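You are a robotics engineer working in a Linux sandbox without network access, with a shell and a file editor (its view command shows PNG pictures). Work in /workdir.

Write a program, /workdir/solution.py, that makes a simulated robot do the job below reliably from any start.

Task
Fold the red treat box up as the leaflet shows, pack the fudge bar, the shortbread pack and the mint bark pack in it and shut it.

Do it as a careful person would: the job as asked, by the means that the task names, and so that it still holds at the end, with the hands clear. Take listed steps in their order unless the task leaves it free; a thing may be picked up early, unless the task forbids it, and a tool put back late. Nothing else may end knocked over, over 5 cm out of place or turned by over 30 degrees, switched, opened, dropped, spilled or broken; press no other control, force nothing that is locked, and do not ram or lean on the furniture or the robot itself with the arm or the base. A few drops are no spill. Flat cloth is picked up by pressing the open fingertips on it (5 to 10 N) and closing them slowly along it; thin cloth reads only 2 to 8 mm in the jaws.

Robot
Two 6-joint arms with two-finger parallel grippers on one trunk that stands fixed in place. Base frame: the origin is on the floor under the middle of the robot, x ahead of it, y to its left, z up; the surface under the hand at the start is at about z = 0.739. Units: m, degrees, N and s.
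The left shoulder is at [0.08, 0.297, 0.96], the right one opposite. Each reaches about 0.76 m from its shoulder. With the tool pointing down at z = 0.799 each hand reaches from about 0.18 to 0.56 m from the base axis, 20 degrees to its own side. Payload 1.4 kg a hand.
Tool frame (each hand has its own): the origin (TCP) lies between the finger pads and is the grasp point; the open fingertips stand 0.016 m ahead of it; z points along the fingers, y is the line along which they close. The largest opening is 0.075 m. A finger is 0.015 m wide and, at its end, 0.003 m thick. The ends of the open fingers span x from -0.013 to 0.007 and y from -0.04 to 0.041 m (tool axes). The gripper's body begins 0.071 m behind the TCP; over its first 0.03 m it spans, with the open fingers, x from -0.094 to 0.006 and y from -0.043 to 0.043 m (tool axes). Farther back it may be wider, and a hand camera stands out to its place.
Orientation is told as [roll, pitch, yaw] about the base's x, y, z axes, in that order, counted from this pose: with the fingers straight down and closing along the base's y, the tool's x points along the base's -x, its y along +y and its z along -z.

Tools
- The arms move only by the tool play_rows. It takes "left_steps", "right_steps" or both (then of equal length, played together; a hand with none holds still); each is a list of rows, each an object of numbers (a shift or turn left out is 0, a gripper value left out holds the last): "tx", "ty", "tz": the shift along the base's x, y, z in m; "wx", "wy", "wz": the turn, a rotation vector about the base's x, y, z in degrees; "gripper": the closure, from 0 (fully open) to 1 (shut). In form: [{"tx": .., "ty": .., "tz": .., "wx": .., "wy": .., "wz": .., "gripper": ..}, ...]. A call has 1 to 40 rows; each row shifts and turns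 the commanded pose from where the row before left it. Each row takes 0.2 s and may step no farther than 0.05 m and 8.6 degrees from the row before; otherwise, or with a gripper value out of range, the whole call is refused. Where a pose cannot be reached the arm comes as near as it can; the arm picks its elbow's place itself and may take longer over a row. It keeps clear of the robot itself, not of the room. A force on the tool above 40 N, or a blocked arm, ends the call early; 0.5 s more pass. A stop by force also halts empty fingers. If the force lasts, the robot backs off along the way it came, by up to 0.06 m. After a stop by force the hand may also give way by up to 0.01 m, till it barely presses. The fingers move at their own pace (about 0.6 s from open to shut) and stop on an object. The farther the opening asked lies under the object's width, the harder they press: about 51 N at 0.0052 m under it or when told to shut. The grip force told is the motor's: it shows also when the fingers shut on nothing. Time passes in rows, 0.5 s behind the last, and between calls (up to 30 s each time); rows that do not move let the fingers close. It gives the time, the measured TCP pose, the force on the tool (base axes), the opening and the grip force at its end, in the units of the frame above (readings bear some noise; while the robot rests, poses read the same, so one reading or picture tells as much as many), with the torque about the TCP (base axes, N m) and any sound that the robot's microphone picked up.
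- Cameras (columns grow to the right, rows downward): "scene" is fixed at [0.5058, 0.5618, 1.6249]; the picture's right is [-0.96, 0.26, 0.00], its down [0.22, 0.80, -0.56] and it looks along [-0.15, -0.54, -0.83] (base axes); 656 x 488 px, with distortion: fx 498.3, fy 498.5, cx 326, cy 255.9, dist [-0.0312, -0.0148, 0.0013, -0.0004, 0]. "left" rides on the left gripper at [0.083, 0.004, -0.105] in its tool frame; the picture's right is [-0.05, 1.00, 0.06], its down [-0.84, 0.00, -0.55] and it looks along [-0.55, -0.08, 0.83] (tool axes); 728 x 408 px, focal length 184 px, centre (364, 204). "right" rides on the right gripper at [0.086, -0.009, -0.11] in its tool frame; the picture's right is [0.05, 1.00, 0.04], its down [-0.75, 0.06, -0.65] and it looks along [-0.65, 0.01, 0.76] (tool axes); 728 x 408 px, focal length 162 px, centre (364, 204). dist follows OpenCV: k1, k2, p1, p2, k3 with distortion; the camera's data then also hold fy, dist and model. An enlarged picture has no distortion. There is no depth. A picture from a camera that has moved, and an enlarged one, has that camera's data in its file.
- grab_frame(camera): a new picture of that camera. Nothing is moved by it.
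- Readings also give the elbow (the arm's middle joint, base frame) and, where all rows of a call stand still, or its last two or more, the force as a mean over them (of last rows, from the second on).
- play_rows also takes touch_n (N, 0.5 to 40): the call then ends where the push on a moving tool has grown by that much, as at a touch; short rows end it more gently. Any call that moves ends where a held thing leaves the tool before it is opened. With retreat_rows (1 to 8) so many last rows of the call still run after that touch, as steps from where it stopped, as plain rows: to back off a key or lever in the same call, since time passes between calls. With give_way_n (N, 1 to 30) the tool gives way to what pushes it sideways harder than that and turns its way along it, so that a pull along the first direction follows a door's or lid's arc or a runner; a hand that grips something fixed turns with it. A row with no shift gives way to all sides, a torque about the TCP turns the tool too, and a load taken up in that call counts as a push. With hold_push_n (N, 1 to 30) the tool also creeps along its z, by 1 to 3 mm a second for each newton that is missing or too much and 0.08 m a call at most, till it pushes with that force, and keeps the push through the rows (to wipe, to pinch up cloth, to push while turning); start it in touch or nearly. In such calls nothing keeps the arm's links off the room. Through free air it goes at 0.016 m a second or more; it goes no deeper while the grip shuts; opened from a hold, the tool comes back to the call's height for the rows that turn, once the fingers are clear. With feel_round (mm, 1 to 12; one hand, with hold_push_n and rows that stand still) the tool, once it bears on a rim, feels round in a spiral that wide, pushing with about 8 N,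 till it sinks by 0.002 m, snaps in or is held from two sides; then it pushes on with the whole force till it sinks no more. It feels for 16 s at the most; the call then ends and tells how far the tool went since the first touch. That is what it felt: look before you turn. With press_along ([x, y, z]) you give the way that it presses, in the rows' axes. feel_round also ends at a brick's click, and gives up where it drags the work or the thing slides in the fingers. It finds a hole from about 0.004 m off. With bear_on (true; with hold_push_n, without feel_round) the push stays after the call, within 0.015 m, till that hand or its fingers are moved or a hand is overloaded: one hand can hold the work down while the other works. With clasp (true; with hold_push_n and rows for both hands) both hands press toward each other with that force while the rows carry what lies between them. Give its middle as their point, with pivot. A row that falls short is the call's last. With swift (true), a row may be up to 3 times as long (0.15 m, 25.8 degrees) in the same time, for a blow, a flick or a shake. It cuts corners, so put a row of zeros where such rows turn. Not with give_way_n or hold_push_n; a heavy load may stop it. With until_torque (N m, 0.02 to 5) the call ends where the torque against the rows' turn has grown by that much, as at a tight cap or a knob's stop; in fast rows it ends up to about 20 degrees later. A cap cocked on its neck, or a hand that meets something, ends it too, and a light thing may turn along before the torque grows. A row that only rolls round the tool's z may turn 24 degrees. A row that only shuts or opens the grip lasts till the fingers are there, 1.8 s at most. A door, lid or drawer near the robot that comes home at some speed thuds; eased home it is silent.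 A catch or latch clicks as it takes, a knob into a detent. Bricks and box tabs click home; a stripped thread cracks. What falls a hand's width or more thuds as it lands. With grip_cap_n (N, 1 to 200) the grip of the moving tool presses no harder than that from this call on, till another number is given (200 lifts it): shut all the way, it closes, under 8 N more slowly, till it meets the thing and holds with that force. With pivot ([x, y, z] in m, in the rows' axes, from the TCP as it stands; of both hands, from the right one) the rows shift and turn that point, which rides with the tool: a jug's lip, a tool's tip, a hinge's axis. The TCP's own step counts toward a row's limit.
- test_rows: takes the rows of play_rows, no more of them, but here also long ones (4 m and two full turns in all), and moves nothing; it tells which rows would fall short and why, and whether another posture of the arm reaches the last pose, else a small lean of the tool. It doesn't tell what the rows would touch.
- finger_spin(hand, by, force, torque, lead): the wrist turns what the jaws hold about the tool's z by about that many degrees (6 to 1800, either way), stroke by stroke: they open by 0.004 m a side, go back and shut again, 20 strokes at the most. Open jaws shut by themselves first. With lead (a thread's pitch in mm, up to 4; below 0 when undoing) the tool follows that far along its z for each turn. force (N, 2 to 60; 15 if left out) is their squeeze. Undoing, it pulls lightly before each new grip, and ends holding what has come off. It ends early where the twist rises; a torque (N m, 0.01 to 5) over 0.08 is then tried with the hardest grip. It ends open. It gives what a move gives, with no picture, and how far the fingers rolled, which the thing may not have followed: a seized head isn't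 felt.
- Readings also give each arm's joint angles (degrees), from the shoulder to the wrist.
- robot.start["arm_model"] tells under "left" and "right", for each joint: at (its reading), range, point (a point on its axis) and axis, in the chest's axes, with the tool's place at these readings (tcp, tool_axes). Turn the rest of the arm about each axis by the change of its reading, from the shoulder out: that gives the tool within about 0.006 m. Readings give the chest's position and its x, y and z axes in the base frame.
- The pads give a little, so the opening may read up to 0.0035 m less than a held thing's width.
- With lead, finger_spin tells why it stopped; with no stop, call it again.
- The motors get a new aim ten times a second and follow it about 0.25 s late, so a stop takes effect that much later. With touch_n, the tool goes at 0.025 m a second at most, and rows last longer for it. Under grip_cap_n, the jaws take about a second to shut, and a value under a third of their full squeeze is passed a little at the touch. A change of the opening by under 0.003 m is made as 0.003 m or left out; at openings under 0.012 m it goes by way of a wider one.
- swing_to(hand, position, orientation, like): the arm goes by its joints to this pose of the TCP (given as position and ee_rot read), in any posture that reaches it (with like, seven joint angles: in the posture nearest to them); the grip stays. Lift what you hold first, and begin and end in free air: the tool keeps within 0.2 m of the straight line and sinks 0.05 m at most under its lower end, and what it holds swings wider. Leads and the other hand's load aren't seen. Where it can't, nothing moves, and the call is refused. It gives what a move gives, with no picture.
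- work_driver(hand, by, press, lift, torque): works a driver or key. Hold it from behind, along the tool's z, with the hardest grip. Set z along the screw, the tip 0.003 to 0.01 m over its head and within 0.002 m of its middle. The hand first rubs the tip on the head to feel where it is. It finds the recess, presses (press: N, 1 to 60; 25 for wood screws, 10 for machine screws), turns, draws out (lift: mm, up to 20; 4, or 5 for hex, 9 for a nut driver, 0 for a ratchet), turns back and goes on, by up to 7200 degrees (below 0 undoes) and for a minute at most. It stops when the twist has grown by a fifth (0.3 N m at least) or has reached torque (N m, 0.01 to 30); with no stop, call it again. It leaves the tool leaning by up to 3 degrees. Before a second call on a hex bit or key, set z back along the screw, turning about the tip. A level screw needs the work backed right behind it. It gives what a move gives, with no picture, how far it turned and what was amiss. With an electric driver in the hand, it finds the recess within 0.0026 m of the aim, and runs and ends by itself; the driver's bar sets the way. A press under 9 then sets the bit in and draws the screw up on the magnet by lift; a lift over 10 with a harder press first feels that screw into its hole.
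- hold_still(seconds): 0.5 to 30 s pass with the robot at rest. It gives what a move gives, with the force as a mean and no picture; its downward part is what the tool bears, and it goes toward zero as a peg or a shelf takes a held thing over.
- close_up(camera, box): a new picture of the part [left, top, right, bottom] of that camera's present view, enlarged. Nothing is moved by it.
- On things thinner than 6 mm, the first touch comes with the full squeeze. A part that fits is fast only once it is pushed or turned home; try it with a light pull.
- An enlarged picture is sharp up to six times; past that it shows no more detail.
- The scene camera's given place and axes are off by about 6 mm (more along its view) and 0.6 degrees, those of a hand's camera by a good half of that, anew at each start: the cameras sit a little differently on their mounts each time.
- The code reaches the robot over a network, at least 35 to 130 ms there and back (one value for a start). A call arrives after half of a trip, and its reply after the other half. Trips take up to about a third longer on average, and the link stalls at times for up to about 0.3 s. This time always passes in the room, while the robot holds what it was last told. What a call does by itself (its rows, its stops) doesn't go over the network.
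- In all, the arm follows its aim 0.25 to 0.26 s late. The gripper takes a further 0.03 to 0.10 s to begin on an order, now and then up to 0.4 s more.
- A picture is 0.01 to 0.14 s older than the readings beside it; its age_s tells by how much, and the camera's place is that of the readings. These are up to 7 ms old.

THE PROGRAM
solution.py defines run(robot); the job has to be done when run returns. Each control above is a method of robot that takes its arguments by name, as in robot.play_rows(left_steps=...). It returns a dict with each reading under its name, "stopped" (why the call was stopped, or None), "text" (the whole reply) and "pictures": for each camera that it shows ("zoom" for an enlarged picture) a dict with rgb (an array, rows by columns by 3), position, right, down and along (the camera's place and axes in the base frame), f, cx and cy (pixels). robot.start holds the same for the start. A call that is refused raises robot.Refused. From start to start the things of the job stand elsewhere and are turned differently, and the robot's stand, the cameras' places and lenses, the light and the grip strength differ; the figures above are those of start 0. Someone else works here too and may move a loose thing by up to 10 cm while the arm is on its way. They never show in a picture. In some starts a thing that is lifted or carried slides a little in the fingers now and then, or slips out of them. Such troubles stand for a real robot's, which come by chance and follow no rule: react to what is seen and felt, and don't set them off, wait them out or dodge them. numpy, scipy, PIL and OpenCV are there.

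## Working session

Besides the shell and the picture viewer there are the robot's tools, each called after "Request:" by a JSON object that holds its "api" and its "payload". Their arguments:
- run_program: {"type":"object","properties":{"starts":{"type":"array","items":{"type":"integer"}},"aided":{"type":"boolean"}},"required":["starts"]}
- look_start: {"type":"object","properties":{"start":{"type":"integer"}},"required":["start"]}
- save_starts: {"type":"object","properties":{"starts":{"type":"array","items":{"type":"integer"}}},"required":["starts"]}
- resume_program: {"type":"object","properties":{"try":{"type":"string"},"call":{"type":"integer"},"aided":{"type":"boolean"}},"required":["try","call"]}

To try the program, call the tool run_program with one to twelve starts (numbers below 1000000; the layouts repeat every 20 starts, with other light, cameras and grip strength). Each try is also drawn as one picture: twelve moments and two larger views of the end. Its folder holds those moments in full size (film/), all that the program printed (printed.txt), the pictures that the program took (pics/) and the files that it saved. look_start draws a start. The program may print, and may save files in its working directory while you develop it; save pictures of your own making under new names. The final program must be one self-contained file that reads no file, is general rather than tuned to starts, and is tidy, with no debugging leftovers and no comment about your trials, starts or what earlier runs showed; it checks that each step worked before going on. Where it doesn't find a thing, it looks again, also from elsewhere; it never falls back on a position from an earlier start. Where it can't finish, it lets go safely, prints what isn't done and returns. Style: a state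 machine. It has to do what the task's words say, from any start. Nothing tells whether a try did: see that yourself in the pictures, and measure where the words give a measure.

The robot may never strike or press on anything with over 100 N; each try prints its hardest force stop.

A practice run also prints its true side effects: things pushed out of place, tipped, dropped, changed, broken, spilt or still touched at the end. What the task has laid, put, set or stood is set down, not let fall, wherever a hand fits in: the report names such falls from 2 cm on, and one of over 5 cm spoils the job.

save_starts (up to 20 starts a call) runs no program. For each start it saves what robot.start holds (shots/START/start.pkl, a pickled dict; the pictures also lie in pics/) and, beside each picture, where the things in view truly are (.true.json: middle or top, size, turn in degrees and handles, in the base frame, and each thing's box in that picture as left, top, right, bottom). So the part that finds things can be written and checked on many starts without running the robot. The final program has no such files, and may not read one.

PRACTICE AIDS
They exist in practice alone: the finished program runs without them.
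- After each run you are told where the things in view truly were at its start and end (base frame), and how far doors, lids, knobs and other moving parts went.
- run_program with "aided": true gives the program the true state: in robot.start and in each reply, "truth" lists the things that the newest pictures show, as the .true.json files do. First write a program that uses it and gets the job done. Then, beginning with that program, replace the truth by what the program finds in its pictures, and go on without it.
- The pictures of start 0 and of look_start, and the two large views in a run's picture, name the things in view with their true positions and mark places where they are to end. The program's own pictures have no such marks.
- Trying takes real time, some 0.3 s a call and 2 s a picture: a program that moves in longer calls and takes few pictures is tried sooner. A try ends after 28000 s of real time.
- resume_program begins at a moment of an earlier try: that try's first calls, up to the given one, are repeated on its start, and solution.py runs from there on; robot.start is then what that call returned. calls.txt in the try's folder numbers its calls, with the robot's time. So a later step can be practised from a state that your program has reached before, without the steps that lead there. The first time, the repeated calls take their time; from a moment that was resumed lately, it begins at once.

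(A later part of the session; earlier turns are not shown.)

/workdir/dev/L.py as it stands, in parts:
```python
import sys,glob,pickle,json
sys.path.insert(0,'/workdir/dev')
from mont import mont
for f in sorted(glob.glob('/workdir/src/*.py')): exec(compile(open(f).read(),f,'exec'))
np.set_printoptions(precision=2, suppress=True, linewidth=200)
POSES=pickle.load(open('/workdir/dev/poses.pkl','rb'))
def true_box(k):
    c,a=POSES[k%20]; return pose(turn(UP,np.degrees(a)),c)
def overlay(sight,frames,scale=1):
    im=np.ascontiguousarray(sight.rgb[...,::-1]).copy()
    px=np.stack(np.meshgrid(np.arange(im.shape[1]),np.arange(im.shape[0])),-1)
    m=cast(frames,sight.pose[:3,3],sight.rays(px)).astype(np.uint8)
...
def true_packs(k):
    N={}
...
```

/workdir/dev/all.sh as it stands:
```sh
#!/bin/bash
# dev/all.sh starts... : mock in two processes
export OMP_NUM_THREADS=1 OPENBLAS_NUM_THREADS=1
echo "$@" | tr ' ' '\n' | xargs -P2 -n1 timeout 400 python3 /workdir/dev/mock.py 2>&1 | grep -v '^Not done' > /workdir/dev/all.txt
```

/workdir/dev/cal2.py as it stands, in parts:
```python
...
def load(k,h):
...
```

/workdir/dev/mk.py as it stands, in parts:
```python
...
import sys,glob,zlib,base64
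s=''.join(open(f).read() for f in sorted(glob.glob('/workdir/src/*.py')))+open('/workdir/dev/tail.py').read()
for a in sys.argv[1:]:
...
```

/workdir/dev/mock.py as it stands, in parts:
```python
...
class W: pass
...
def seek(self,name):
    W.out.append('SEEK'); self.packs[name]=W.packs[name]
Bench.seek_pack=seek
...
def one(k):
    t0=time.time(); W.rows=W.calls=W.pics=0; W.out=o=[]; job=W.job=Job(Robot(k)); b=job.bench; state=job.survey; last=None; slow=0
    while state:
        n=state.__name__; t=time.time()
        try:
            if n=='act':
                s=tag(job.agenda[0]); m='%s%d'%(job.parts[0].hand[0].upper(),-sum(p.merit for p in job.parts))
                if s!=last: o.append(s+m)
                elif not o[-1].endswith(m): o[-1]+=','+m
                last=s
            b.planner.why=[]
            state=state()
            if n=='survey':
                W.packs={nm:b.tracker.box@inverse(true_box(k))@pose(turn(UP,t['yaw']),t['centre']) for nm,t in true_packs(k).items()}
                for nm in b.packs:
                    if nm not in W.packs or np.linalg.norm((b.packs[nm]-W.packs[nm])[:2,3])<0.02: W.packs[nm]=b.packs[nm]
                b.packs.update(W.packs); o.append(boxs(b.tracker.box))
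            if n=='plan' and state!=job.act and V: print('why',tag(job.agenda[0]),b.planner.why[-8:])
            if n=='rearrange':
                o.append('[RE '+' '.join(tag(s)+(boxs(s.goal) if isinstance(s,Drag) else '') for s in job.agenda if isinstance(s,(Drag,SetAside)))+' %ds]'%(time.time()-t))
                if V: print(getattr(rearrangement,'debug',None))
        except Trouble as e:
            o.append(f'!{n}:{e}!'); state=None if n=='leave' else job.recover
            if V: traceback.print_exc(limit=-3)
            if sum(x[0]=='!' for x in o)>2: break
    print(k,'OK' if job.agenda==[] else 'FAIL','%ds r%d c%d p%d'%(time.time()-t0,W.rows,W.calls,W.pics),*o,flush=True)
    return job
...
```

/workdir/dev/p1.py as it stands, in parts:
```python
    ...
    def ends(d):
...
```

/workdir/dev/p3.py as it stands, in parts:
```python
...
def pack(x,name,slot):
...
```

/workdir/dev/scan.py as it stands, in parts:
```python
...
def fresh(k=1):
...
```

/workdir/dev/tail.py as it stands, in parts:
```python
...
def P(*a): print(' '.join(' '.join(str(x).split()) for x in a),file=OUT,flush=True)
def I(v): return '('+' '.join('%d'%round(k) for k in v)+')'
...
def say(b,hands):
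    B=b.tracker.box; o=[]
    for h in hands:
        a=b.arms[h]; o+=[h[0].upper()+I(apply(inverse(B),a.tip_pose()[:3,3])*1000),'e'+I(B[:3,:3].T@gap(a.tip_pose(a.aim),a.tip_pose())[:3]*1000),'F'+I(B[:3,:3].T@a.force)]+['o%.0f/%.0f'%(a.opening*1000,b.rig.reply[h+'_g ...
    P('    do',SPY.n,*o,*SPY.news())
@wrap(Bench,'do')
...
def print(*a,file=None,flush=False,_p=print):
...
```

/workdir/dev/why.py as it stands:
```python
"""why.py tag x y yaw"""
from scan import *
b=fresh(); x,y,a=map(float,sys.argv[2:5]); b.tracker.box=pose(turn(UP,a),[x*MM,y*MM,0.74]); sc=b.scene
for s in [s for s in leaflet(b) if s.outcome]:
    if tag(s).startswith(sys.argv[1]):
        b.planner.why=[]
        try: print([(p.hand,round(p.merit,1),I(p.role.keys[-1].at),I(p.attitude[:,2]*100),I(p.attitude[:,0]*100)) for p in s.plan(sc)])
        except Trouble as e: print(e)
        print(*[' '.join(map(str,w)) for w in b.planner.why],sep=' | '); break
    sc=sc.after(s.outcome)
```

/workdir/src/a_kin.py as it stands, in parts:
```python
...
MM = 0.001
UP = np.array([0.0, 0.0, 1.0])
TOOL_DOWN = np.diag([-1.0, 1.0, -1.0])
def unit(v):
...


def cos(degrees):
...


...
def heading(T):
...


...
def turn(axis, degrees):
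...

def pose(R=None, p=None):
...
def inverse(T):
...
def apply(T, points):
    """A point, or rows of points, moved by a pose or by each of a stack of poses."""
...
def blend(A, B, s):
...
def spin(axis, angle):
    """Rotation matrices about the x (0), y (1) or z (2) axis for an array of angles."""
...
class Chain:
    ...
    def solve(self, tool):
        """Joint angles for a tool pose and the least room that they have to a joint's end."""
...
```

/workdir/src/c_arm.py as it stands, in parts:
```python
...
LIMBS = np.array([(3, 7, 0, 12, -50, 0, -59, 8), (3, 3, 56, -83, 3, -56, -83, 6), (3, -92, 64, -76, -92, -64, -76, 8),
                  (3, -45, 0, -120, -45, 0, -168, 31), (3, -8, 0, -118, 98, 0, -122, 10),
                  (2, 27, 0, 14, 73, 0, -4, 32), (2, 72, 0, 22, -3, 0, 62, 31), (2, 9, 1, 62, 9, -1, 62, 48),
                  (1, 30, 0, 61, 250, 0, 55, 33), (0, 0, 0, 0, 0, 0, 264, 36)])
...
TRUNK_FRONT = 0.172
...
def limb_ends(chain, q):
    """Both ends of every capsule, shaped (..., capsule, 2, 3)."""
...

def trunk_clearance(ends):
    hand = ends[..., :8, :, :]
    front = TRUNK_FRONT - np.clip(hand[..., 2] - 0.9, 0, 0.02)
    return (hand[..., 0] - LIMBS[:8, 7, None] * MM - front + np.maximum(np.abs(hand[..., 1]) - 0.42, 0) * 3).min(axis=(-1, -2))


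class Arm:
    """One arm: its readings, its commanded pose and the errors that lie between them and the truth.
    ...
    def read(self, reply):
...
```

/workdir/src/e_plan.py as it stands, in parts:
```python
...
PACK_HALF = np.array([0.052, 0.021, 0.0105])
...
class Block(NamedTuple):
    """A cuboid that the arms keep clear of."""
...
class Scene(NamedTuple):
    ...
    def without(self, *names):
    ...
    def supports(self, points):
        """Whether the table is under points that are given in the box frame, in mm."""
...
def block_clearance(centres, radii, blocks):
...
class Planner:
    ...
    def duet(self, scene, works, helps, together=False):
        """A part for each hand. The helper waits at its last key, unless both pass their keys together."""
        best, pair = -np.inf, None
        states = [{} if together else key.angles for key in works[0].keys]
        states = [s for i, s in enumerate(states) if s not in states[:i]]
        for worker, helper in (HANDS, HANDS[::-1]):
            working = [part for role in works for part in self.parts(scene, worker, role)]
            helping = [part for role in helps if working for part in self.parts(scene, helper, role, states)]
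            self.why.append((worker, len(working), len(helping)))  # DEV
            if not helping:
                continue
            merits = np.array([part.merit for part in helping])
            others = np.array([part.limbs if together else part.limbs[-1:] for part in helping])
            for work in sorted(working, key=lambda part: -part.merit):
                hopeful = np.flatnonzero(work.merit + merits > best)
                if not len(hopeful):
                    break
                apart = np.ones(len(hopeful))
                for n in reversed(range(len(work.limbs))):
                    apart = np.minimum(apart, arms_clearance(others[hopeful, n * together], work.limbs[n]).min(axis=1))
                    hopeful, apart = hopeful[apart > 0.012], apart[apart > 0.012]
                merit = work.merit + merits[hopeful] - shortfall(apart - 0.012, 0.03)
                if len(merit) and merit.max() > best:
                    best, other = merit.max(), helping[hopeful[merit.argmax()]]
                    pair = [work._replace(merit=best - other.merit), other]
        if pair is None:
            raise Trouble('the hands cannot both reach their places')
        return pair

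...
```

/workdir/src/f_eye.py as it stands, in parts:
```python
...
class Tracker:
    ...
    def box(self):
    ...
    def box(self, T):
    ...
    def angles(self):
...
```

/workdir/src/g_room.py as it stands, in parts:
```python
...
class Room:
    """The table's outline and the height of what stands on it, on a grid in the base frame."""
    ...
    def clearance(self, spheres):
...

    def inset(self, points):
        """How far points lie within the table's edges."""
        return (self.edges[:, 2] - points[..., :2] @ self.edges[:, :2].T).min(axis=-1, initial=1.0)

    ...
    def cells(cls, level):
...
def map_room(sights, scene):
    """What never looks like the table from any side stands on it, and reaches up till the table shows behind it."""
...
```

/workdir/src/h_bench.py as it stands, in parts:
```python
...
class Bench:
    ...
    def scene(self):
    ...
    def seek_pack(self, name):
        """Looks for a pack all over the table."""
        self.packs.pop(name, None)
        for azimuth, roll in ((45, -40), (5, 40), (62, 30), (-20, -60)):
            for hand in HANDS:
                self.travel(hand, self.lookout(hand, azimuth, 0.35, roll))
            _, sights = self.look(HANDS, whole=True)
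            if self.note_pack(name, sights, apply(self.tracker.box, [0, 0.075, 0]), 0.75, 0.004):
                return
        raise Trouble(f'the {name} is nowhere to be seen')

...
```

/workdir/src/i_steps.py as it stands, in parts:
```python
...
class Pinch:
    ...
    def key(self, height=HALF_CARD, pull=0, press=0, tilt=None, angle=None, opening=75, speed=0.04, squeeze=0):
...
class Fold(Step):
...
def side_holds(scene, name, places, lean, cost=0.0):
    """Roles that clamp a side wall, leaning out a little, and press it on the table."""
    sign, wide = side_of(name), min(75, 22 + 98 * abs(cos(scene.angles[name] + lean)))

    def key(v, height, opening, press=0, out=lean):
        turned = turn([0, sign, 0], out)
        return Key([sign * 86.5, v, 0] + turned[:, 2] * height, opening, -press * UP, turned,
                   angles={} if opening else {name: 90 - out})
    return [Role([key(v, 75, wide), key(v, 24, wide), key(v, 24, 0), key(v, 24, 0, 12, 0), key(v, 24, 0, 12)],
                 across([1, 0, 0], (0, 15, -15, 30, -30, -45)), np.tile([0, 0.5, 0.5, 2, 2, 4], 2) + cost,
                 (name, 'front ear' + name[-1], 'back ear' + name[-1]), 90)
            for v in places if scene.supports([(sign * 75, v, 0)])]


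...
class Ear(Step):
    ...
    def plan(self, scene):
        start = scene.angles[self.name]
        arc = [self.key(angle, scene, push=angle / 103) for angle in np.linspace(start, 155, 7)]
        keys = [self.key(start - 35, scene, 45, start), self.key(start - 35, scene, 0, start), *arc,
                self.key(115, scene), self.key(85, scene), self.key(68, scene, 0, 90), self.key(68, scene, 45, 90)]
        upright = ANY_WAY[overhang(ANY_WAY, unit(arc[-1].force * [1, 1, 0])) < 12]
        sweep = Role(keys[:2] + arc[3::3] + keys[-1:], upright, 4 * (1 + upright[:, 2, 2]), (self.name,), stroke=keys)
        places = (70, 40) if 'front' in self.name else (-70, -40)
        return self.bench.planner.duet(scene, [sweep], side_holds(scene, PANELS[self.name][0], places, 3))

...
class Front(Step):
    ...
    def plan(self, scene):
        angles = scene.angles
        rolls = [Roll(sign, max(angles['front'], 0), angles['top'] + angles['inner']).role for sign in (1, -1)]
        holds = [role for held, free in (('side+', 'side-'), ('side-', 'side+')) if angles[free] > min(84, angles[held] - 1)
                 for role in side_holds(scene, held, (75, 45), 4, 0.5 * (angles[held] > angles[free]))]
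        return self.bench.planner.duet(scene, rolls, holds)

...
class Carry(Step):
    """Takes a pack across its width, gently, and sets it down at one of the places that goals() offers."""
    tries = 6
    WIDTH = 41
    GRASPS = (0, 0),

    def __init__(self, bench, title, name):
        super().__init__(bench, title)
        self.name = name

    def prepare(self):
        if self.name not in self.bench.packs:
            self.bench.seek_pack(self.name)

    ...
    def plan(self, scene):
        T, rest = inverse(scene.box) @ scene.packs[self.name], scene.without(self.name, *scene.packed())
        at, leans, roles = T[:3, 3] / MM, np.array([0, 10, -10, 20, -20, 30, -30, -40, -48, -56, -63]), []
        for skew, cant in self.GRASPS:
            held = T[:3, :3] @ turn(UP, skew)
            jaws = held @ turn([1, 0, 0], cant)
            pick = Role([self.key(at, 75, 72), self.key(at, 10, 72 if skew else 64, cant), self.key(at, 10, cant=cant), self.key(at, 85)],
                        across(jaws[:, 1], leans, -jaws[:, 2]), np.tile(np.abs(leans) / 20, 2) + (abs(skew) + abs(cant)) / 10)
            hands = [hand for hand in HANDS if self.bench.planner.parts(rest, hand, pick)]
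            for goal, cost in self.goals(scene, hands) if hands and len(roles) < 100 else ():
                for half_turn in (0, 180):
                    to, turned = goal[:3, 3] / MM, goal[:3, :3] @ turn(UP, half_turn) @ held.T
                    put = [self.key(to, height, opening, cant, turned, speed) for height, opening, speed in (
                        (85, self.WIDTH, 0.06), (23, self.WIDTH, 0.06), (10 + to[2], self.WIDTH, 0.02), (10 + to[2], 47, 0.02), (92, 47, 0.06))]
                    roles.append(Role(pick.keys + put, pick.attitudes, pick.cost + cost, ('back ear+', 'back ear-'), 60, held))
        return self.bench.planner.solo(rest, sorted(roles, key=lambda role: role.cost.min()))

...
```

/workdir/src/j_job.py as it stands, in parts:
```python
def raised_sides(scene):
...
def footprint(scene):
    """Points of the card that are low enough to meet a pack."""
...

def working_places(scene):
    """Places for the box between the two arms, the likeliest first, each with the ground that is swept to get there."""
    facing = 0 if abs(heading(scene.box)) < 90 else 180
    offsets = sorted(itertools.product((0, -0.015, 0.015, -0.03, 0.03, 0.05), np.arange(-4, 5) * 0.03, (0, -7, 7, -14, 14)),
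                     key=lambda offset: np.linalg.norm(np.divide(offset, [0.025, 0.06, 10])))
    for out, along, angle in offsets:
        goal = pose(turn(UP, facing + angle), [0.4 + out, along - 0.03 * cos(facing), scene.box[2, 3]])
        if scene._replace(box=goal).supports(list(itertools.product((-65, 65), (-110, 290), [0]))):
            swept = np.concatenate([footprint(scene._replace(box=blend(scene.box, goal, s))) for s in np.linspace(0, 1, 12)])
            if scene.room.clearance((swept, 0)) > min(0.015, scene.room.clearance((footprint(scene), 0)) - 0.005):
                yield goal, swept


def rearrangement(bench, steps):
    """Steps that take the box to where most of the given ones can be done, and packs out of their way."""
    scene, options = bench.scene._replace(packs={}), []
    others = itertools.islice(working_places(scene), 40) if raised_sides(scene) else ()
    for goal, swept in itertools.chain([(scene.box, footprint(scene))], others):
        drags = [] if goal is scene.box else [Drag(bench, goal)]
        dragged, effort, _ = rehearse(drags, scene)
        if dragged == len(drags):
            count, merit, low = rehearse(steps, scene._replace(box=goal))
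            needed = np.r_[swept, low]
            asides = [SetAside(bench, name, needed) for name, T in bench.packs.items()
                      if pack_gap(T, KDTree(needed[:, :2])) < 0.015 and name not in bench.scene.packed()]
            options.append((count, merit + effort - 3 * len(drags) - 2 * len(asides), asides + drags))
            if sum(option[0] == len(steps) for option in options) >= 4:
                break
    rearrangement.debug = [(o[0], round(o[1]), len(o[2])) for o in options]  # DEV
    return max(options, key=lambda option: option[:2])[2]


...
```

```bash
cd /workdir; grep -v '^    do' runs/075_start1/out.txt | cut -c1-170
```

```text
probe 0.12 25 0.75 e robot's body x0.245 cl-28 (172 79 963) 0.048
probe 0.12 25 0.77 e robot's body x0.251 cl-22 (178 80 983) 0.048
probe 0.12 25 0.8 e robot's body x0.251 cl-22 (178 80 1013) 0.048
probe 0.12 25 0.84 e robot's body x0.239 cl-34 (166 79 1053) 0.048
probe 0.12 35 0.75 e robot's body x0.273 cl-28 (172 85 948) 0.048
probe 0.12 35 0.77 e robot's body x0.259 cl-41 (159 84 968) 0.048
probe 0.12 35 0.8 e robot's body x0.256 cl-44 (156 83 998) 0.048
probe 0.12 35 0.84 e robot's body x0.253 cl-47 (153 83 1038) 0.048
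probe 0.12 50 0.75 e robot's body x0.327 cl-21 (185 97 914) 0.048
probe 0.12 50 0.77 e robot's body x0.313 cl-27 (173 96 935) 0.048
probe 0.12 50 0.8 e robot's body x0.276 cl-58 (142 91 967) 0.048
probe 0.12 50 0.84 e robot's body x0.258 cl-74 (126 88 1008) 0.048
probe 0.23 25 0.75 e robot's body x0.245 cl-34 (166 193 962) 0.048
probe 0.23 25 0.77 e robot's body x0.251 cl-28 (172 193 982) 0.048
probe 0.23 25 0.8 e robot's body x0.251 cl-28 (172 193 1012) 0.048
probe 0.23 25 0.84 e robot's body x0.239 cl-39 (161 193 1052) 0.048
probe 0.23 35 0.75 e robot's body x0.273 cl-37 (163 199 946) 0.048
probe 0.23 35 0.77 e robot's body x0.259 cl-49 (151 199 966) 0.048
probe 0.23 35 0.8 e robot's body x0.256 cl-52 (148 199 996) 0.048
probe 0.23 35 0.84 e robot's body x0.253 cl-55 (145 199 1036) 0.048
probe 0.23 50 0.75 e robot's body x0.327 cl-40 (171 208 909) 0.048
probe 0.23 50 0.77 e robot's body x0.313 cl-40 (160 208 929) 0.048
probe 0.23 50 0.8 the shoulder) x0.275 cl-71 (129 209 962) 0.048
probe 0.23 50 0.84 e robot's body x0.258 cl-84 (116 207 1004) 0.048
look 0 srl 0.30 0.90 (359 36 -179) 1s
look 7 slr 0.90 (357 36 -179) 0s
look 14 slr 0.91 (356 36 -179) 0s
look 21 slr 0.86 (360 36 -179) 0s
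look 28 slr 0.83 (360 35 -179) 0s
pack 28 mbp 0.92 (569 -324 10) err (-11 2 1) true (586 -322 9)
pack 28 sp 0.98 (517 136 87) err (0 -3 179) true (525 138 -92)
pack 28 fb 1.15 (197 436 64) err (5 -3 -179) true (206 441 -117)
look 34 sl 0.88 (360 35 -179) 0s
look 38 sl 0.92 (360 35 -179) 0s
look 42 sl 0.85 (360 35 -179) 0s
look 46 sl 0.88 (360 35 -179) 0s
look 50 sl 0.91 (360 35 -179) 0s
look 54 sl 0.87 (360 35 -179) 0s
look 60 sr 0.92 (360 36 -179) 0s
look 64 sr 0.88 (360 36 -179) 0s
look 68 sr 0.85 (361 36 -179) 0s
look 72 sr 0.87 (361 36 -179) 0s
look 76 sr 0.83 (360 36 -179) 0s
look 80 sr 0.90 (360 35 -179) 0s
MARK 80 Fold:side-
ACT 80 t105 Fold:side- L(-67 0 2)z(0 0 -100)x(0 -100 0)-0
look 86 sl 0.86 (361 35 -179) 0s
do 87 L(-104 0 6) e(0 0 0) F(11 -8 0) B(365 37 -179)
do 88 L(-100 0 -3) e(4 0 -2) F(4 1 24)
do 89 L(-100 2 -2) e(1 2 -2) F(-6 5 20) o68/13
do 90 L(-101 4 -2) e(0 4 -2) F(-3 0 21) o68/13
do 91 L(-92 6 14) e(1 6 -6) F(-11 3 17) o50/0 B(357 36 -179) side-=19
do 92 L(-113 6 63) e(-1 -1 -4) F(1 -1 -2)
look 94 sl 0.85 (353 34 -179) side-~16/19 0s
ACT 94 t137 Fold:side- L(-65 0 2)z(0 0 -100)x(0 -100 0)-0
do 99 L(-99 -2 3) e(3 -2 -4) F(-9 7 -2)
do 100 L(-99 -1 -3) e(4 -1 -3) F(4 -3 24)
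do 101 L(-98 1 -1) e(2 1 -2) F(0 0 20) o60/10
do 102 L(-91 3 15) e(-3 3 -2) F(-9 2 19) o55/0 B(355 36 -179) side-=60
do 103 L(-111 4 63) e(-2 0 -4) F(1 -1 -3) side-=27
look 105 sl 0.86 (352 34 -179) side-~29/27 0s
ACT 105 t157 Fold:side- L(-61 0 2)z(0 0 -100)x(0 -100 0)-0
do 109 L(-98 -1 7) e(0 -1 0) F(-7 8 -2)
do 110 L(-95 -2 -3) e(4 -2 -4) F(5 -3 24)
do 111 L(-93 1 -1) e(2 1 -2) F(-1 1 20) o61/9 side-=30
do 112 L(-87 3 14) e(-6 3 -2) F(-10 1 18) o48/2 B(352 35 -179) side-=70
do 113 L(-110 5 62) e(-2 -1 -5) F(0 1 -5) side-=34
look 115 sl 0.85 (348 33 -179) side-~36/34 0s
ACT 115 t176 Fold:side- L(-58 0 2)z(0 0 -100)x(0 -100 0)-0
do 120 L(-96 3 8) e(-1 3 1) F(-8 6 -1)
NOTE ['stopped in row 6 (left hand): the force on the tool passed its limit at 40 N (the readings are from after the stop); the commanded pose is now the mea']
do 121 L(-94 1 -3) e(0 0 0) F(0 0 2)
do 122 L(-95 -3 62) e(-2 -1 -5) F(1 -1 -3)
look 124 sl 0.90 (348 33 -179) side-~36/34 fe-~6/0* be-~6/0* 0s
ACT 124 t187 Fold:side- L(-58 0 2)z(0 0 -100)x(0 -100 0)-0
do 129 L(-96 1 7) e(-1 1 0) F(-7 6 -1)
do 130 L(-91 0 -3) e(4 0 -3) F(-3 3 24)
do 131 L(-89 2 -2) e(4 2 -3) F(-6 4 20) o65/8 side-=36
do 132 L(-77 3 11) e(-1 3 -3) F(-9 3 19) o39/0 B(350 34 -179) side-=95
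do 133 L(-72 3 7) e(-3 3 -2) F(-7 -2 24) o26/0 side-=111
do 134 L(-68 3 5) e(-3 3 -2) F(-7 0 24) o19/0 side-=120
do 135 L(-103 3 63) e(-1 0 -5) F(1 0 -3) side-=63
look 137 sl 0.93 (346 32 -179) side-~65/63 fe-~2/0* be-~1/0 0s
ACT 137 t210 Fold:side- L(-39 0 2)z(0 0 -100)x(0 -100 0)-0
do 141 L(-77 1 8) e(0 1 1) F(8 -8 2)
do 142 L(-73 -1 -3) e(4 -1 -4) F(-2 3 24)
do 143 L(-63 0 -3) e(11 0 -3) F(-5 3 20) o55/2 side-=77
do 144 L(-59 1 16) e(5 1 -3) F(-7 3 21) o58/0 side-=100
do 145 L(-53 1 11) e(6 1 -4) F(-4 -1 25) o44/0 side-=117
do 146 L(-48 1 8) e(5 1 -3) F(-6 1 26) o31/4 fe-=-8 side-=138 be-=-8
do 147 L(-50 1 8) e(-2 1 1) F(-5 1 25) o19/8 fe-=-23 side-=147 be-=-23
do 148 L(-52 -1 7) e(1 -1 1) F(1 -2 24) o15/7 fe-=-28 be-=-29
do 149 L(-87 3 63) e(0 2 -4) F(2 0 -3) fe-=-9 side-=85 be-=-10
look 151 sl 0.92 (346 32 -179) side-~86/85 fe-~-14/-9* be-~-7/-10 0s
ACT 151 t237 Fold:side- L(-36 0 2)z(0 0 -100)x(0 -100 0)-0
do 154 L(-74 -1 8) e(0 -1 0) F(9 -7 1)
do 155 L(-68 -2 -3) e(6 -2 -4) F(-1 1 24)
do 156 L(-58 0 -2) e(6 0 -3) F(-5 3 20) o52/20 side-=92
do 157 L(-51 -1 13) e(5 -1 -2) F(-7 1 22) o47/0 side-=117
do 158 L(-45 -2 7) e(6 -2 -5) F(-6 0 26) o35/0 side-=136
do 159 L(-45 -1 7) e(0 1 -1) F(-4 1 25) o25/8 fe-=-30 side-=148 be-=-30
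do 160 L(-48 -1 7) e(-1 -2 1) F(0 -3 26) o17/6 fe-=-36 side-=151 be-=-37
do 161 L(-83 2 61) e(0 1 -6) F(1 0 -3) fe-=-14 side-=88 be-=-15
look 163 sl 0.91 (346 32 -179) side-~89/88 fe-~-14/-14* be-~-14/-15 0s
RE SetAside:sp Drag:_(400 0 180) 10s
MARK 163 SetAside:sp
ACT 163 t259 SetAside:sp L(-109 -276 92)z(0 0 -100)x(-7 -100 0)-1
pack 167 sp 0.65 (519 136 88) err (0 -2 180) true (525 138 -92)
do 170 L(-173 -102 2) e(0 -1 -1) F(-4 2 -1) o65/0
do 171 L(-170 -103 3) e(3 -2 0) F(-7 3 0) o40/4
do 172 L(-171 -104 72) e(2 -3 -6) F(0 1 -5) o40/4
do 176 L(-109 -276 16) e(0 0 0) F(7 -1 -1) o40/4
do 177 L(-108 -275 6) e(2 1 -1) F(1 0 3) o40/4
do 178 L(-108 -275 6) e(2 1 -1) F(1 0 2) o46/0
do 179 L(-110 -276 82) e(0 0 -3) F(2 1 -3) o46/0
pack 181 sp 1.14 (452 310 1) err (-1 -1 0) true (458 313 1)
MARK 181 Drag:_
ACT 181 t299 Drag:_ R(-139 95 75)z(1 -26 -97)x(0 97 -26)-0
look 187 sr 0.95 (346 32 -179) 0s
do 189 R(-89 60 29) e(-2 0 1) F(6 3 0) o30/0
do 190 R(-89 59 29) e(-2 -1 1) F(5 3 -1) o2/55
do 191 R(-137 95 28) e(1 0 0) F(-2 -1 5) o2/55 B(402 0 -180)
do 192 R(-140 94 70) e(-1 -1 -5) F(0 0 -4) o30/0
look 194 sr 0.94 (397 -1 -180) 0s
MARK 194 Fold:side+
ACT 194 t320 Fold:side+ R(66 28 2)z(0 -17 -98)x(0 98 -17)-1
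look 198 sr 0.85 (397 -1 -180) 0s
do 201 R(104 29 4) e(0 1 -2) F(1 1 -3)
do 202 R(107 30 -2) e(3 2 -2) F(-4 0 25)
do 203 R(104 31 -2) e(3 3 -1) F(1 1 23) o66/10 B(399 0 -180)
do 204 R(102 30 -1) e(1 2 -1) F(5 -1 22) o66/10
do 205 R(97 31 20) e(4 3 1) F(11 3 24) o58/10 side+=48
do 206 R(104 27 65) e(-3 -2 -3) F(2 0 -2) side+=22
look 208 sr 0.92 (395 -1 -179) side+~26/22 0s
ACT 208 t345 Fold:side+ R(62 28 2)z(0 -17 -98)x(0 98 -17)-1
do 213 R(97 27 8) e(-2 -1 0) F(3 2 -1)
do 214 R(102 33 -2) e(2 5 -3) F(1 1 24)
do 215 R(100 32 -1) e(3 4 -2) F(2 -1 23) o62/12
do 216 R(93 31 19) e(9 3 2) F(10 2 23) o51/6 side+=68
do 217 R(105 26 65) e(-3 -1 -3) F(0 -1 -3) side+=32
look 219 sr 0.87 (396 -1 -179) side+~35/32 0s
ACT 219 t365 Fold:side+ R(59 28 2)z(0 -17 -98)x(0 98 -17)-1
do 224 R(96 30 6) e(-1 2 -1) F(2 1 -3)
do 225 R(99 32 -2) e(3 4 -3) F(0 0 24)
do 226 R(94 31 -1) e(1 3 -2) F(2 0 22) o67/6
do 227 R(81 30 15) e(4 2 1) F(9 2 23) o41/0 side+=96
do 228 R(77 30 12) e(6 2 2) F(12 3 24) o30/0 side+=110
do 229 R(95 25 64) e(-4 -1 -3) F(0 0 -4) side+=57
look 231 sr 0.92 (395 -1 -179) side+~59/57 fe+~-0/0 be+~0/0 0s
ACT 231 t388 Fold:side+ L(44 0 2)z(0 34 -94)x(0 -94 -34)-2
look 237 sl 0.93 (394 0 -179) 0s
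do 240 L(81 0 7) e(-1 0 0) F(-1 1 -2)
do 241 L(85 -2 -3) e(4 -2 -4) F(0 0 24)
do 242 L(75 -2 -1) e(-4 -2 -2) F(-2 2 23) o55/3 side+=73
do 243 L(65 -3 16) e(1 -3 0) F(7 -1 24) o48/0 side+=108
do 244 L(61 -3 13) e(2 -3 1) F(11 -2 24) o36/0 side+=122
do 245 L(58 -4 10) e(4 -3 2) F(4 1 24) o24/7 fe+=-11 be+=-11 side+=141
do 246 L(59 -4 10) e(4 -3 3) F(1 3 25) o19/8 fe+=-19 be+=-19 side+=145
do 247 L(81 -1 64) e(-3 1 -3) F(1 1 -3) fe+=-6 be+=-6 side+=79
look 249 sl 0.91 (395 -1 -179) side+~80/79 fe+~-12/-6* be+~-5/-6 0s
ACT 249 t422 Fold:side+ L(36 0 2)z(0 34 -94)x(0 -94 -34)-2
do 254 L(74 -1 7) e(0 -1 -1) F(2 -1 0)
do 255 L(78 -1 -3) e(4 -1 -4) F(-1 0 23)
do 256 L(66 -1 0) e(-1 -1 -1) F(1 0 23) o53/7 side+=91
do 257 L(57 -2 15) e(0 -2 0) F(8 -1 25) o46/0 side+=121
do 258 L(52 -3 12) e(2 -3 1) F(6 1 24) o33/1 fe+=-13 be+=-13 side+=140
do 259 L(53 -4 11) e(7 -3 4) F(6 0 24) o24/8 fe+=-28 be+=-28 side+=149
do 260 L(55 -3 13) e(6 -2 7) F(-5 4 22) o17/7 fe+=-33 be+=-33
do 261 L(78 -2 64) e(-3 0 -3) F(0 0 -4) fe+=-12 be+=-12 side+=86
look 263 sl 0.92 (396 -1 -180) side+~86/86 fe+~-28/-12* be+~-11/-12 0s
MARK 263 Ear:fe+
```

```bash
cd /workdir && cat > dev/t.py <<'EOF'
from scan import *
b=fresh(1); E=[]
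for l in open('/workdir/runs/075_start1/out.txt'):
    if l.startswith('probe') and 'body' in l:
        w=l.split(); y,lean,z=map(float,w[1:4]); x=float(re.search(r' x([\d.]+)',l)[1]); a=b.arms['left']
        E.append(limb_ends(a.chain,a.chain.solve(pose(turn([0,1,0],-lean)@turn(UP,-90)@TOOL_DOWN,[x,y,z]))[0]))
n=len(E)
for h,o,To,T1,T2,r in pickle.load(open(glob.glob('/workdir/runs/*/D.pkl')[-1],'rb')):
    m=re.match(h+r" hand would fall short: row 3 \(row 3: the arm would meet the (robot's body); short by ([\d.]+) m and 0.0",r['text'])
    if m:
        T=T2.copy(); T[:3,3]+=unit((T1-T2)[:3,3])*float(m[2]); c=b.arms[h].chain; E.append(limb_ends(c,c.solve(T)[0]))
E=np.array(E); print(n,len(E))
def cl(E,front,top):
    p=np.linspace(E[:,:8,0],E[:,:8,1],2,axis=2); dx,dz=p[...,0]-front,p[...,2]-top
    return (np.hypot(np.maximum(dx,0),np.maximum(dz,0))+np.minimum(np.maximum(dx,dz),0)-LIMBS[:8,7,None]*MM).min(axis=(1,2))*1000
print('old',I(np.percentile(trunk_clearance(E[n:])*1000,[0,10,50,90,100])))
for top in (0.88,0.895,0.91):
    c=cl(E,0.172,top); print(top,I(np.percentile(c[n:],[0,10,50,90,100])),I(c[:n]))
EOF
cd dev; python3 t.py
```

```text
23 118
old (-113 -74 -17 -3 12)
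0.88 (-21 -18 -8 13 23) (-25 -19 -19 -6 -22 -17 -20 -22 -11 -19 -19 -21 -25 -19 -19 -6 -22 -17 -20 -22 -19 -19 -21)
0.895 (-33 -19 -11 3 13) (-25 -19 -19 -21 -26 -18 -20 -23 -25 -19 -19 -21 -25 -19 -19 -21 -26 -18 -20 -23 -34 -19 -21)
0.91 (-48 -26 -13 -2 9) (-29 -19 -19 -31 -26 -33 -20 -23 -34 -23 -33 -24 -29 -19 -19 -31 -26 -33 -20 -23 -49 -29 -24)
```

```bash
cd /workdir && cat > dev/ed.py <<'EOF'
def edit(name,*pairs):
    import glob
    p,=glob.glob(f'/workdir/src/{name}*.py') if '/' not in name else [name]; s=open(p).read()
    for a,b in zip(pairs[::2],pairs[1::2]):
        if '…' in a:
            h,t=a.split('…'); assert s.count(h)==1,(s.count(h),h); i=s.index(h); j=s.index(t,i+len(h))+len(t); s=s[:i]+b+s[j:]
        else:
            assert s.count(a)==1,(s.count(a),a); s=s.replace(a,b)
    open(p,'w').write(s)
EOF
cd dev && python3 - <<'EOF'
from ed import edit
edit('c',"def trunk_clearance(ends):…min(axis=(-1, -2))\n",'''def trunk_clearance(ends):
    """How far hand and wrist keep from the plate that the arms stand on, and from the shoulders above it."""
    x, y, z = np.moveaxis(ends[..., :8, :, :], -1, 0)
    ahead, above = x - TRUNK_FRONT + np.maximum(np.abs(y) - 0.42, 0) * 3, z - 0.9
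    plate = np.hypot(np.maximum(ahead, 0), np.maximum(above, 0)) + np.minimum(np.maximum(ahead, above), 0)
    return (np.minimum(plate, ahead + 0.08) - LIMBS[:8, 7, None] * MM).min(axis=(-1, -2))
''')
edit('j',"def working_places(scene):…yield goal, swept\n",'''def working_places(scene):
    """Places for the box between the two arms, the likeliest first, each with the ground that is swept to get there."""
    facing = 0 if abs(heading(scene.box)) < 90 else 180
    offsets = np.array(list(itertools.product(np.arange(-2, 5) * 0.013, np.arange(-7, 8) * 0.025, np.arange(-3, 4) * 6)))
    goals = pose(spin(2, np.radians(facing + offsets[:, 2])), offsets * [1, 1, 0] + [0.395, -0.035 * cos(facing), scene.box[2, 3]])
    pressed = np.array([(0, -100, 0), (0, 285, 0), (66, 0, 0), (-66, 0, 0)]) * MM
    overhangs = np.maximum(0.02 - scene.room.inset(apply(goals, pressed)), 0).max(axis=1)
    least = min(0.015, scene.room.clearance((footprint(scene), 0)) - 0.005)
    for goal in goals[np.argsort(np.linalg.norm(np.c_[offsets, overhangs] / [0.025, 0.06, 10, 0.015], axis=1))]:
        swept = np.concatenate([apply(blend(scene.box, goal, s) @ inverse(scene.box), footprint(scene)) for s in np.linspace(0, 1, 12)])
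        if scene._replace(box=goal).supports([(40, 0, 0), (-40, 0, 0), (0, 110, 0)]) and scene.room.clearance((swept, 0)) > least:
            yield goal, swept
''',
"others = itertools.islice(working_places(scene), 40) if raised_sides(scene) else ()","others = working_places(scene) if raised_sides(scene) else ()",
"""            if sum(option[0] == len(steps) for option in options) >= 4:
""","""            if sum(option[0] == len(steps) for option in options) >= 4 or sum(option[0] + 1 for option in options) > 300:
""")
edit('i',"places = (70, 40) if 'front' in self.name else (-70, -40)","places = (70, 40, 10) if 'front' in self.name else (-70, -40, -10, 10)",
"np.tile([0, 0.5, 0.5, 2, 2, 4], 2) + cost,","np.tile([0, 0.5, 0.5, 2, 2, 4], 2) + cost + 2 * (abs(v) < 30),",
"angles['top'] + angles['inner']).role for sign in (1, -1)]","angles['top'] + angles['inner']).role\n                 for sign in (1, -1) if scene.supports([(-69 * sign, -88, 0)])]",
"    GRASPS = (0, 0),\n","    GRASPS = (0, 0, 0),\n",
"""        at, leans, roles = T[:3, 3] / MM, np.array([0, 10, -10, 20, -20, 30, -30, -40, -48, -56, -63]), []
        for skew, cant in self.GRASPS:
            held = T[:3, :3] @ turn(UP, skew)
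""","""        leans, roles = np.array([0, 10, -10, 20, -20, 30, -30, -40, -48, -56, -63]), []
        for skew, cant, shift in self.GRASPS:
            at, held = T[:3, 3] / MM + shift * T[:3, 0], T[:3, :3] @ turn(UP, skew)
""",
"(abs(skew) + abs(cant)) / 10)","(abs(skew) + abs(cant) + abs(shift)) / 10)",
"""                    to, turned = goal[:3, 3] / MM, goal[:3, :3] @ turn(UP, half_turn) @ held.T
""","""                    turned = goal[:3, :3] @ turn(UP, half_turn) @ held.T
                    to = goal[:3, 3] / MM + shift * turned @ T[:3, 0]
""",
"    GRASPS = (0, 0), (22, 0)…\n","    GRASPS = sorted(itertools.product((0, 22, -22, 38, -38), (0, 12, -12), (0, 20, -20)), key=lambda grasp: np.abs(grasp).sum())\n")
edit('e',"""        states = [{} if together else key.angles for key in works[0].keys]""","""        states = [{} if together else key.angles for role in works[:1] for key in role.keys]""")
edit('g',"""    def inset(self""","""    def without(self, pack):
        \"\"\"The room less what a pack and its shadow were taken for.\"\"\"
        near = block_clearance(self.cells(pack[2, 3])[..., None, :], 0, [Block(pack, PACK_HALF)]) < 0.04
        return Room(self.level, self.heights * ~near, self.edges, self.bare) if np.any(self.heights * near) else self

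    def inset(self""")
edit('h',"""0.75, 0.004):
                return""","""0.75, 0.004):
                self.room = self.room.without(self.packs[name])
                return""")
edit('/workdir/dev/mock.py',"""                b.packs.update(W.packs); o""","""                b.packs.update(W.packs); b.room=map_room(b.kept,b.scene); o""",
"W.out.append('SEEK'); self.packs[name]=W.packs[name]","W.out.append('SEEK'); self.packs[name]=W.packs[name]; self.room=self.room.without(W.packs[name])")
edit('/workdir/dev/tail.py',"P('    do',","P('do',")
EOF
cd ..; python3 dev/mk.py 075:263; (dev/all.sh 3 4 5 7 8 9 10 11 13 15 19 &) 
```

```text
176339
```

Request:
{"api": "resume_program", "payload": {"try": "075_start1", "call": 287, "aided": true}}

```text
start 1: the program ran to its end; ended at 1282 s after 470 calls; force stops 1, the hardest at 40 N; side effects: none; picture: runs/076_start1/film.png
truly, at the start (base frame, m): red treat box middle [0.365, 0.037, 0.74], turned -179.0 degrees; fudge bar middle [0.206, 0.441, 0.749], turned -117.0 degrees; red treat box inside top [0.365, 0.035, 0.742], turned -179.0 degrees; shortbread pack middle [0.525, 0.138, 0.748], turned -92.0 degrees; mint bark pack middle [0.586, -0.322, 0.748], turned 9.0 degrees; red treat box wall top middle [0.363, 0.181, 0.74], turned to -0.0 degrees (shut 90.0, open 0.0); red treat box front wall middle [0.363, 0.153, 0.74], turned to -0.0 degrees (shut 90.0, open 0.0); red treat box inner wall middle [0.362, 0.208, 0.74], turned to 0.0 degrees (shut 90.0, open 0.0); red treat box right front ear middle [0.252, 0.153, 0.74], turned to -0.0 degrees (shut 90.0, open 0.0); red treat box left front ear middle [0.474, 0.156, 0.74], turned to -0.0 degrees (shut 90.0, open 0.0); red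 treat box right back ear middle [0.255, -0.081, 0.74], turned to 0.0 degrees (shut 90.0, open 0.0); red treat box right side middle [0.253, 0.035, 0.74], turned to 0.0 degrees (shut 90.0, open 0.0); red treat box back wall middle [0.366, -0.08, 0.74], turned to -0.0 degrees (shut 90.0, open 0.0); red treat box left side middle [0.476, 0.038, 0.74], turned to 0.0 degrees (shut 90.0, open 0.0); red treat box right lid wing middle [0.267, -0.195, 0.74], turned to 0.0 degrees (shut 90.0, open 0.0); red treat box lid middle [0.368, -0.191, 0.74], turned to 0.0 degrees (shut 90.0, open 0.0)
truly, at the end (base frame, m): red treat box middle [0.398, 0.006, 0.74], turned 178.0 degrees; fudge bar middle [0.399, 0.05, 0.752], turned 177.0 degrees; red treat box inside top [0.398, 0.004, 0.742], turned 178.0 degrees; shortbread pack middle [0.399, -0.001, 0.751], turned -3.0 degrees; mint bark pack middle [0.402, -0.052, 0.751], turned -2.0 degrees
truly, parts that move: red treat box wall top turns from 90 (shut) to 0 (open) degrees: -0 at the start, -0 to 88.8 on the way, 87 at the end; red treat box front wall turns from 90 (shut) to 0 (open) degrees: -0 at the start, -0.1 to 90.6 on the way, 89.4 at the end; red treat box inner wall turns from 90 (shut) to 0 (open) degrees: 0 at the start, -0.1 to 128.5 on the way, 92.2 at the end; red treat box right front ear turns from 90 (shut) to 0 (open) degrees: -0 at the start, -32.8 to 165.8 on the way, 89.6 at the end; red treat box left front ear turns from 90 (shut) to 0 (open) degrees: -0 at the start, -36.4 to 162.6 on the way, 89.6 at the end; red treat box right back ear turns from 90 (shut) to 0 (open) degrees: 0 at the start, -33.2 to 169 on the way, 89.5 at the end; red treat box right side turns from 90 (shut) to 0 (open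) degrees: 0 at the start, 0 to 150 on the way, 89.6 at the end; red treat box back wall turns from 90 (shut) to 0 (open) degrees: -0 at the start, -0.1 to 90.5 on the way, 87.6 at the end
```

```bash
cd /workdir; cp -r src dev/src_076; grep -v '^do\|^MARK' runs/076_start1/out.txt | awk '!/^look/ || /~/' | cut -c1-150; cat runs/076_start1/printed.txt
```

```text
ACT 263 t448 Ear:fe+ L(54 -109 74)z(29 51 -81)x(94 -30 15)-1 R(88 70 24)z(0 -26 -97)x(0 97 -26)-0
look 269 sr 0.93 (394 -1 -179) fe+~-28/-12* 0s
look 278 sl 0.81 0.82 0.81 0.22 (395 0 -179) fe+~-28/-12* 1s
look 286 sl 0.93 (397 0 -179) fe+~94/86* 0s
look 290 sl 0.92 (397 0 -179) side-~92/88 fe+~89/86 0s
ACT 290 t498 Ear:fe- L(-51 -109 70)z(-35 20 -91)x(28 95 11)-0 R(-88 70 24)z(0 -26 -97)x(0 -97 26)-1
look 305 sl 0.89 (394 -1 -179) be-~-12/-2* 0s
look 313 sl 0.90 (394 -2 -178) fe-~84/84 0s
ACT 313 t535 Fold:inner L(0 -125 2)z(-17 0 -98)x(98 0 -17)-1
look 327 sl 0.91 (394 0 -178) inner~8/5 0s
ACT 327 t561 Fold:inner L(0 -125 2)z(-17 0 -98)x(98 0 -17)-0
look 338 sl 0.92 (394 -1 -178) inner~11/8 0s
ACT 338 t581 Front:_ L(-69 -88 115)z(0 0 -100)x(100 0 0)-1 R(88 75 24)z(0 -26 -97)x(0 97 -26)-0
look 352 sl 0.79 0.79 0.81 0.17 (393 -1 -177) inner~16/8 1s
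NOTE ['stopped in row 3 (left hand): the held thing left the tool; the commanded pose is now the measured one']
NOTE ['heard: click, click']
look 375 sl 0.92 (404 3 -179) front~91/89 0s
ACT 375 t643 Ear:be+ R(52 109 72)z(0 -69 -72)x(87 -36 35)-1 L(88 -40 24)z(0 26 -97)x(0 -97 -26)-0
look 398 sr 0.96 (407 3 -179) be+~87/88 0s
ACT 398 t682 Ear:be- R(-51 109 70)z(-51 -29 -81)x(66 -73 -15)-1 L(-88 -40 24)z(0 50 -87)x(0 -87 -50)-2
look 421 sr 0.95 (409 4 -179) be-~87/87 0s
ACT 421 t725 Fold:wing+ R(54 240 2)z(0 0 -100)x(0 -100 0)-0
look 435 sr 0.94 (409 4 -179) wing+~28/28 0s
ACT 435 t752 Fold:wing+ R(50 240 2)z(0 0 -100)x(0 -100 0)-0
look 447 sr 0.93 (409 4 -179) wing+~62/61 0s
ACT 447 t774 Fold:wing+ R(41 240 2)z(0 0 -100)x(0 -100 0)-1
look 460 sr 0.96 (409 4 -179) wing+~84/84 0s
ACT 460 t798 Fold:wing+ R(41 240 2)z(0 0 -100)x(0 -100 0)-1
look 472 sr 0.95 (408 3 -179) wing+~90/90 0s
ACT 472 t821 Fold:wing- R(-54 240 2)z(0 0 -100)x(0 -100 0)-0
look 486 sr 0.94 (402 3 180) wing-~14/17 0s
ACT 486 t846 Fold:wing- R(-53 240 2)z(0 0 -100)x(0 -100 0)-0
look 497 sr 0.95 (398 3 179) wing-~34/30 0s
ACT 497 t866 Fold:wing- R(-48 240 2)z(0 0 -100)x(0 -100 0)-0
look 510 sr 0.96 (395 3 178) wing-~77/77 0s
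ACT 510 t891 Fold:wing- R(-41 240 2)z(0 0 -100)x(0 100 0)-0
look 526 sr 0.92 (396 3 178) wing-~93/90 0s
ACT 526 t922 Fold:flap R(0 285 2)z(-17 0 -98)x(98 0 -17)-1
look 540 sr 0.96 (396 5 178) flap~29/28 0s
ACT 540 t948 Fold:flap R(0 281 2)z(-17 0 -98)x(98 0 -17)-1
look 551 sr 0.92 (396 4 178) flap~56/53 0s
ACT 551 t968 Lift:_ R(82 252 133)z(0 0 -100)x(0 100 0)0 L(0 -52 2)z(0 0 -100)x(100 0 0)-0
look 574 sr 0.82 0.81 0.81 0.08 (395 5 178) back~16/16 flap~57/53 1s
ACT 574 t1013 Stand:_ R(0 310 65)z(0 0 -100)x(100 0 0)-0 L(-40 -52 2)z(-10 18 -98)x(99 1 -10)-8
look 593 sr 0.82 0.83 (394 5 178) back~40/37 lid~5/8 1s
ACT 593 t1057 Pack:mbp R(0 58 92)z(-17 -4 -98)x(96 20 -17)-0
pack 597 mbp 0.96 (575 -322 9) err (-6 3 1) true (586 -322 9)
ACT 597 t1062 Pack:mbp R(0 58 92)z(-33 -7 -94)x(92 19 -34)-1
pack 601 mbp 0.96 (571 -324 9) err (-10 2 1) true (586 -322 9)
ACT 601 t1066 Pack:mbp R(0 58 92)z(-17 -3 -98)x(96 20 -17)-0
pack 605 mbp 0.96 (575 -322 10) err (-6 3 1) true (586 -322 9)
ACT 605 t1069 Pack:mbp R(0 58 92)z(-33 -7 -94)x(92 19 -34)-1
pack 609 mbp 0.97 (573 -324 9) err (-8 2 1) true (586 -322 9)
pack 626 mbp 0.70 (400 -52 -2) err (1 1 0) true (402 -51 -2)
ACT 626 t1097 Pack:sp L(0 8 92)z(0 0 -100)x(100 6 0)-0
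pack 632 sp 1.12 (452 308 0) err (-5 -2 0) true (458 313 1)
pack 648 sp 0.99 (396 -5 176) err (3 -3 179) true (398 -1 -3)
why [('left', '(0 -42 85)', '(0 1 1 1 1)', '(-22 7 8 998 75)'), ('right', '(211 -425 75)', '(0 0 22 22 22)', '(-22 -65 31 998 97)'), ('left', '(0 -42 
RE SetAside:fb 0s
ACT 648 t1130 SetAside:fb L(80 -483 97)z(32 23 -92)x(33 88 33)-4
pack 652 fb 1.15 (203 440 64) err (-2 2 -179) true (206 441 -117)
ACT 652 t1138 SetAside:fb L(80 -483 97)z(32 23 -92)x(32 89 33)-3
pack 656 fb 1.20 (205 440 63) err (-3 3 -180) true (206 441 -117)
pack 669 fb 1.14 (334 491 35) err (-3 4 180) true (334 494 -145)
ACT 669 t1165 Pack:fb L(0 -42 92)z(0 0 -100)x(80 60 0)-7
pack 673 fb 1.17 (332 493 35) err (-3 1 -180) true (334 494 -145)
pack 690 fb 1.06 (397 48 -2) err (-2 2 -180) true (399 50 178)
ACT 690 t1194 Shut:_ R(0 6 53)z(-26 0 -97)x(97 0 -26)-8 L(0 -79 55)z(0 0 -100)x(100 0 0)-0
look 696 sl 0.92 (394 5 178) flap~57/53* 0s
look 725 sr 0.63 0.62 0.62 0.00 (395 3 177) back~88/88?* lid~92/95?* flap~88/85?* 3s
look 729 sr 0.92 (394 4 178) back~88/88 lid~94/95 flap~88/85* 1s
END 733 t1282 side+=90 fe+=90 be+=90 front=89 back=88 side-=90 top=87 inner=92 fe-=90 be-=90 wing+=89 flap=85 lid=95 wing-=90
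```

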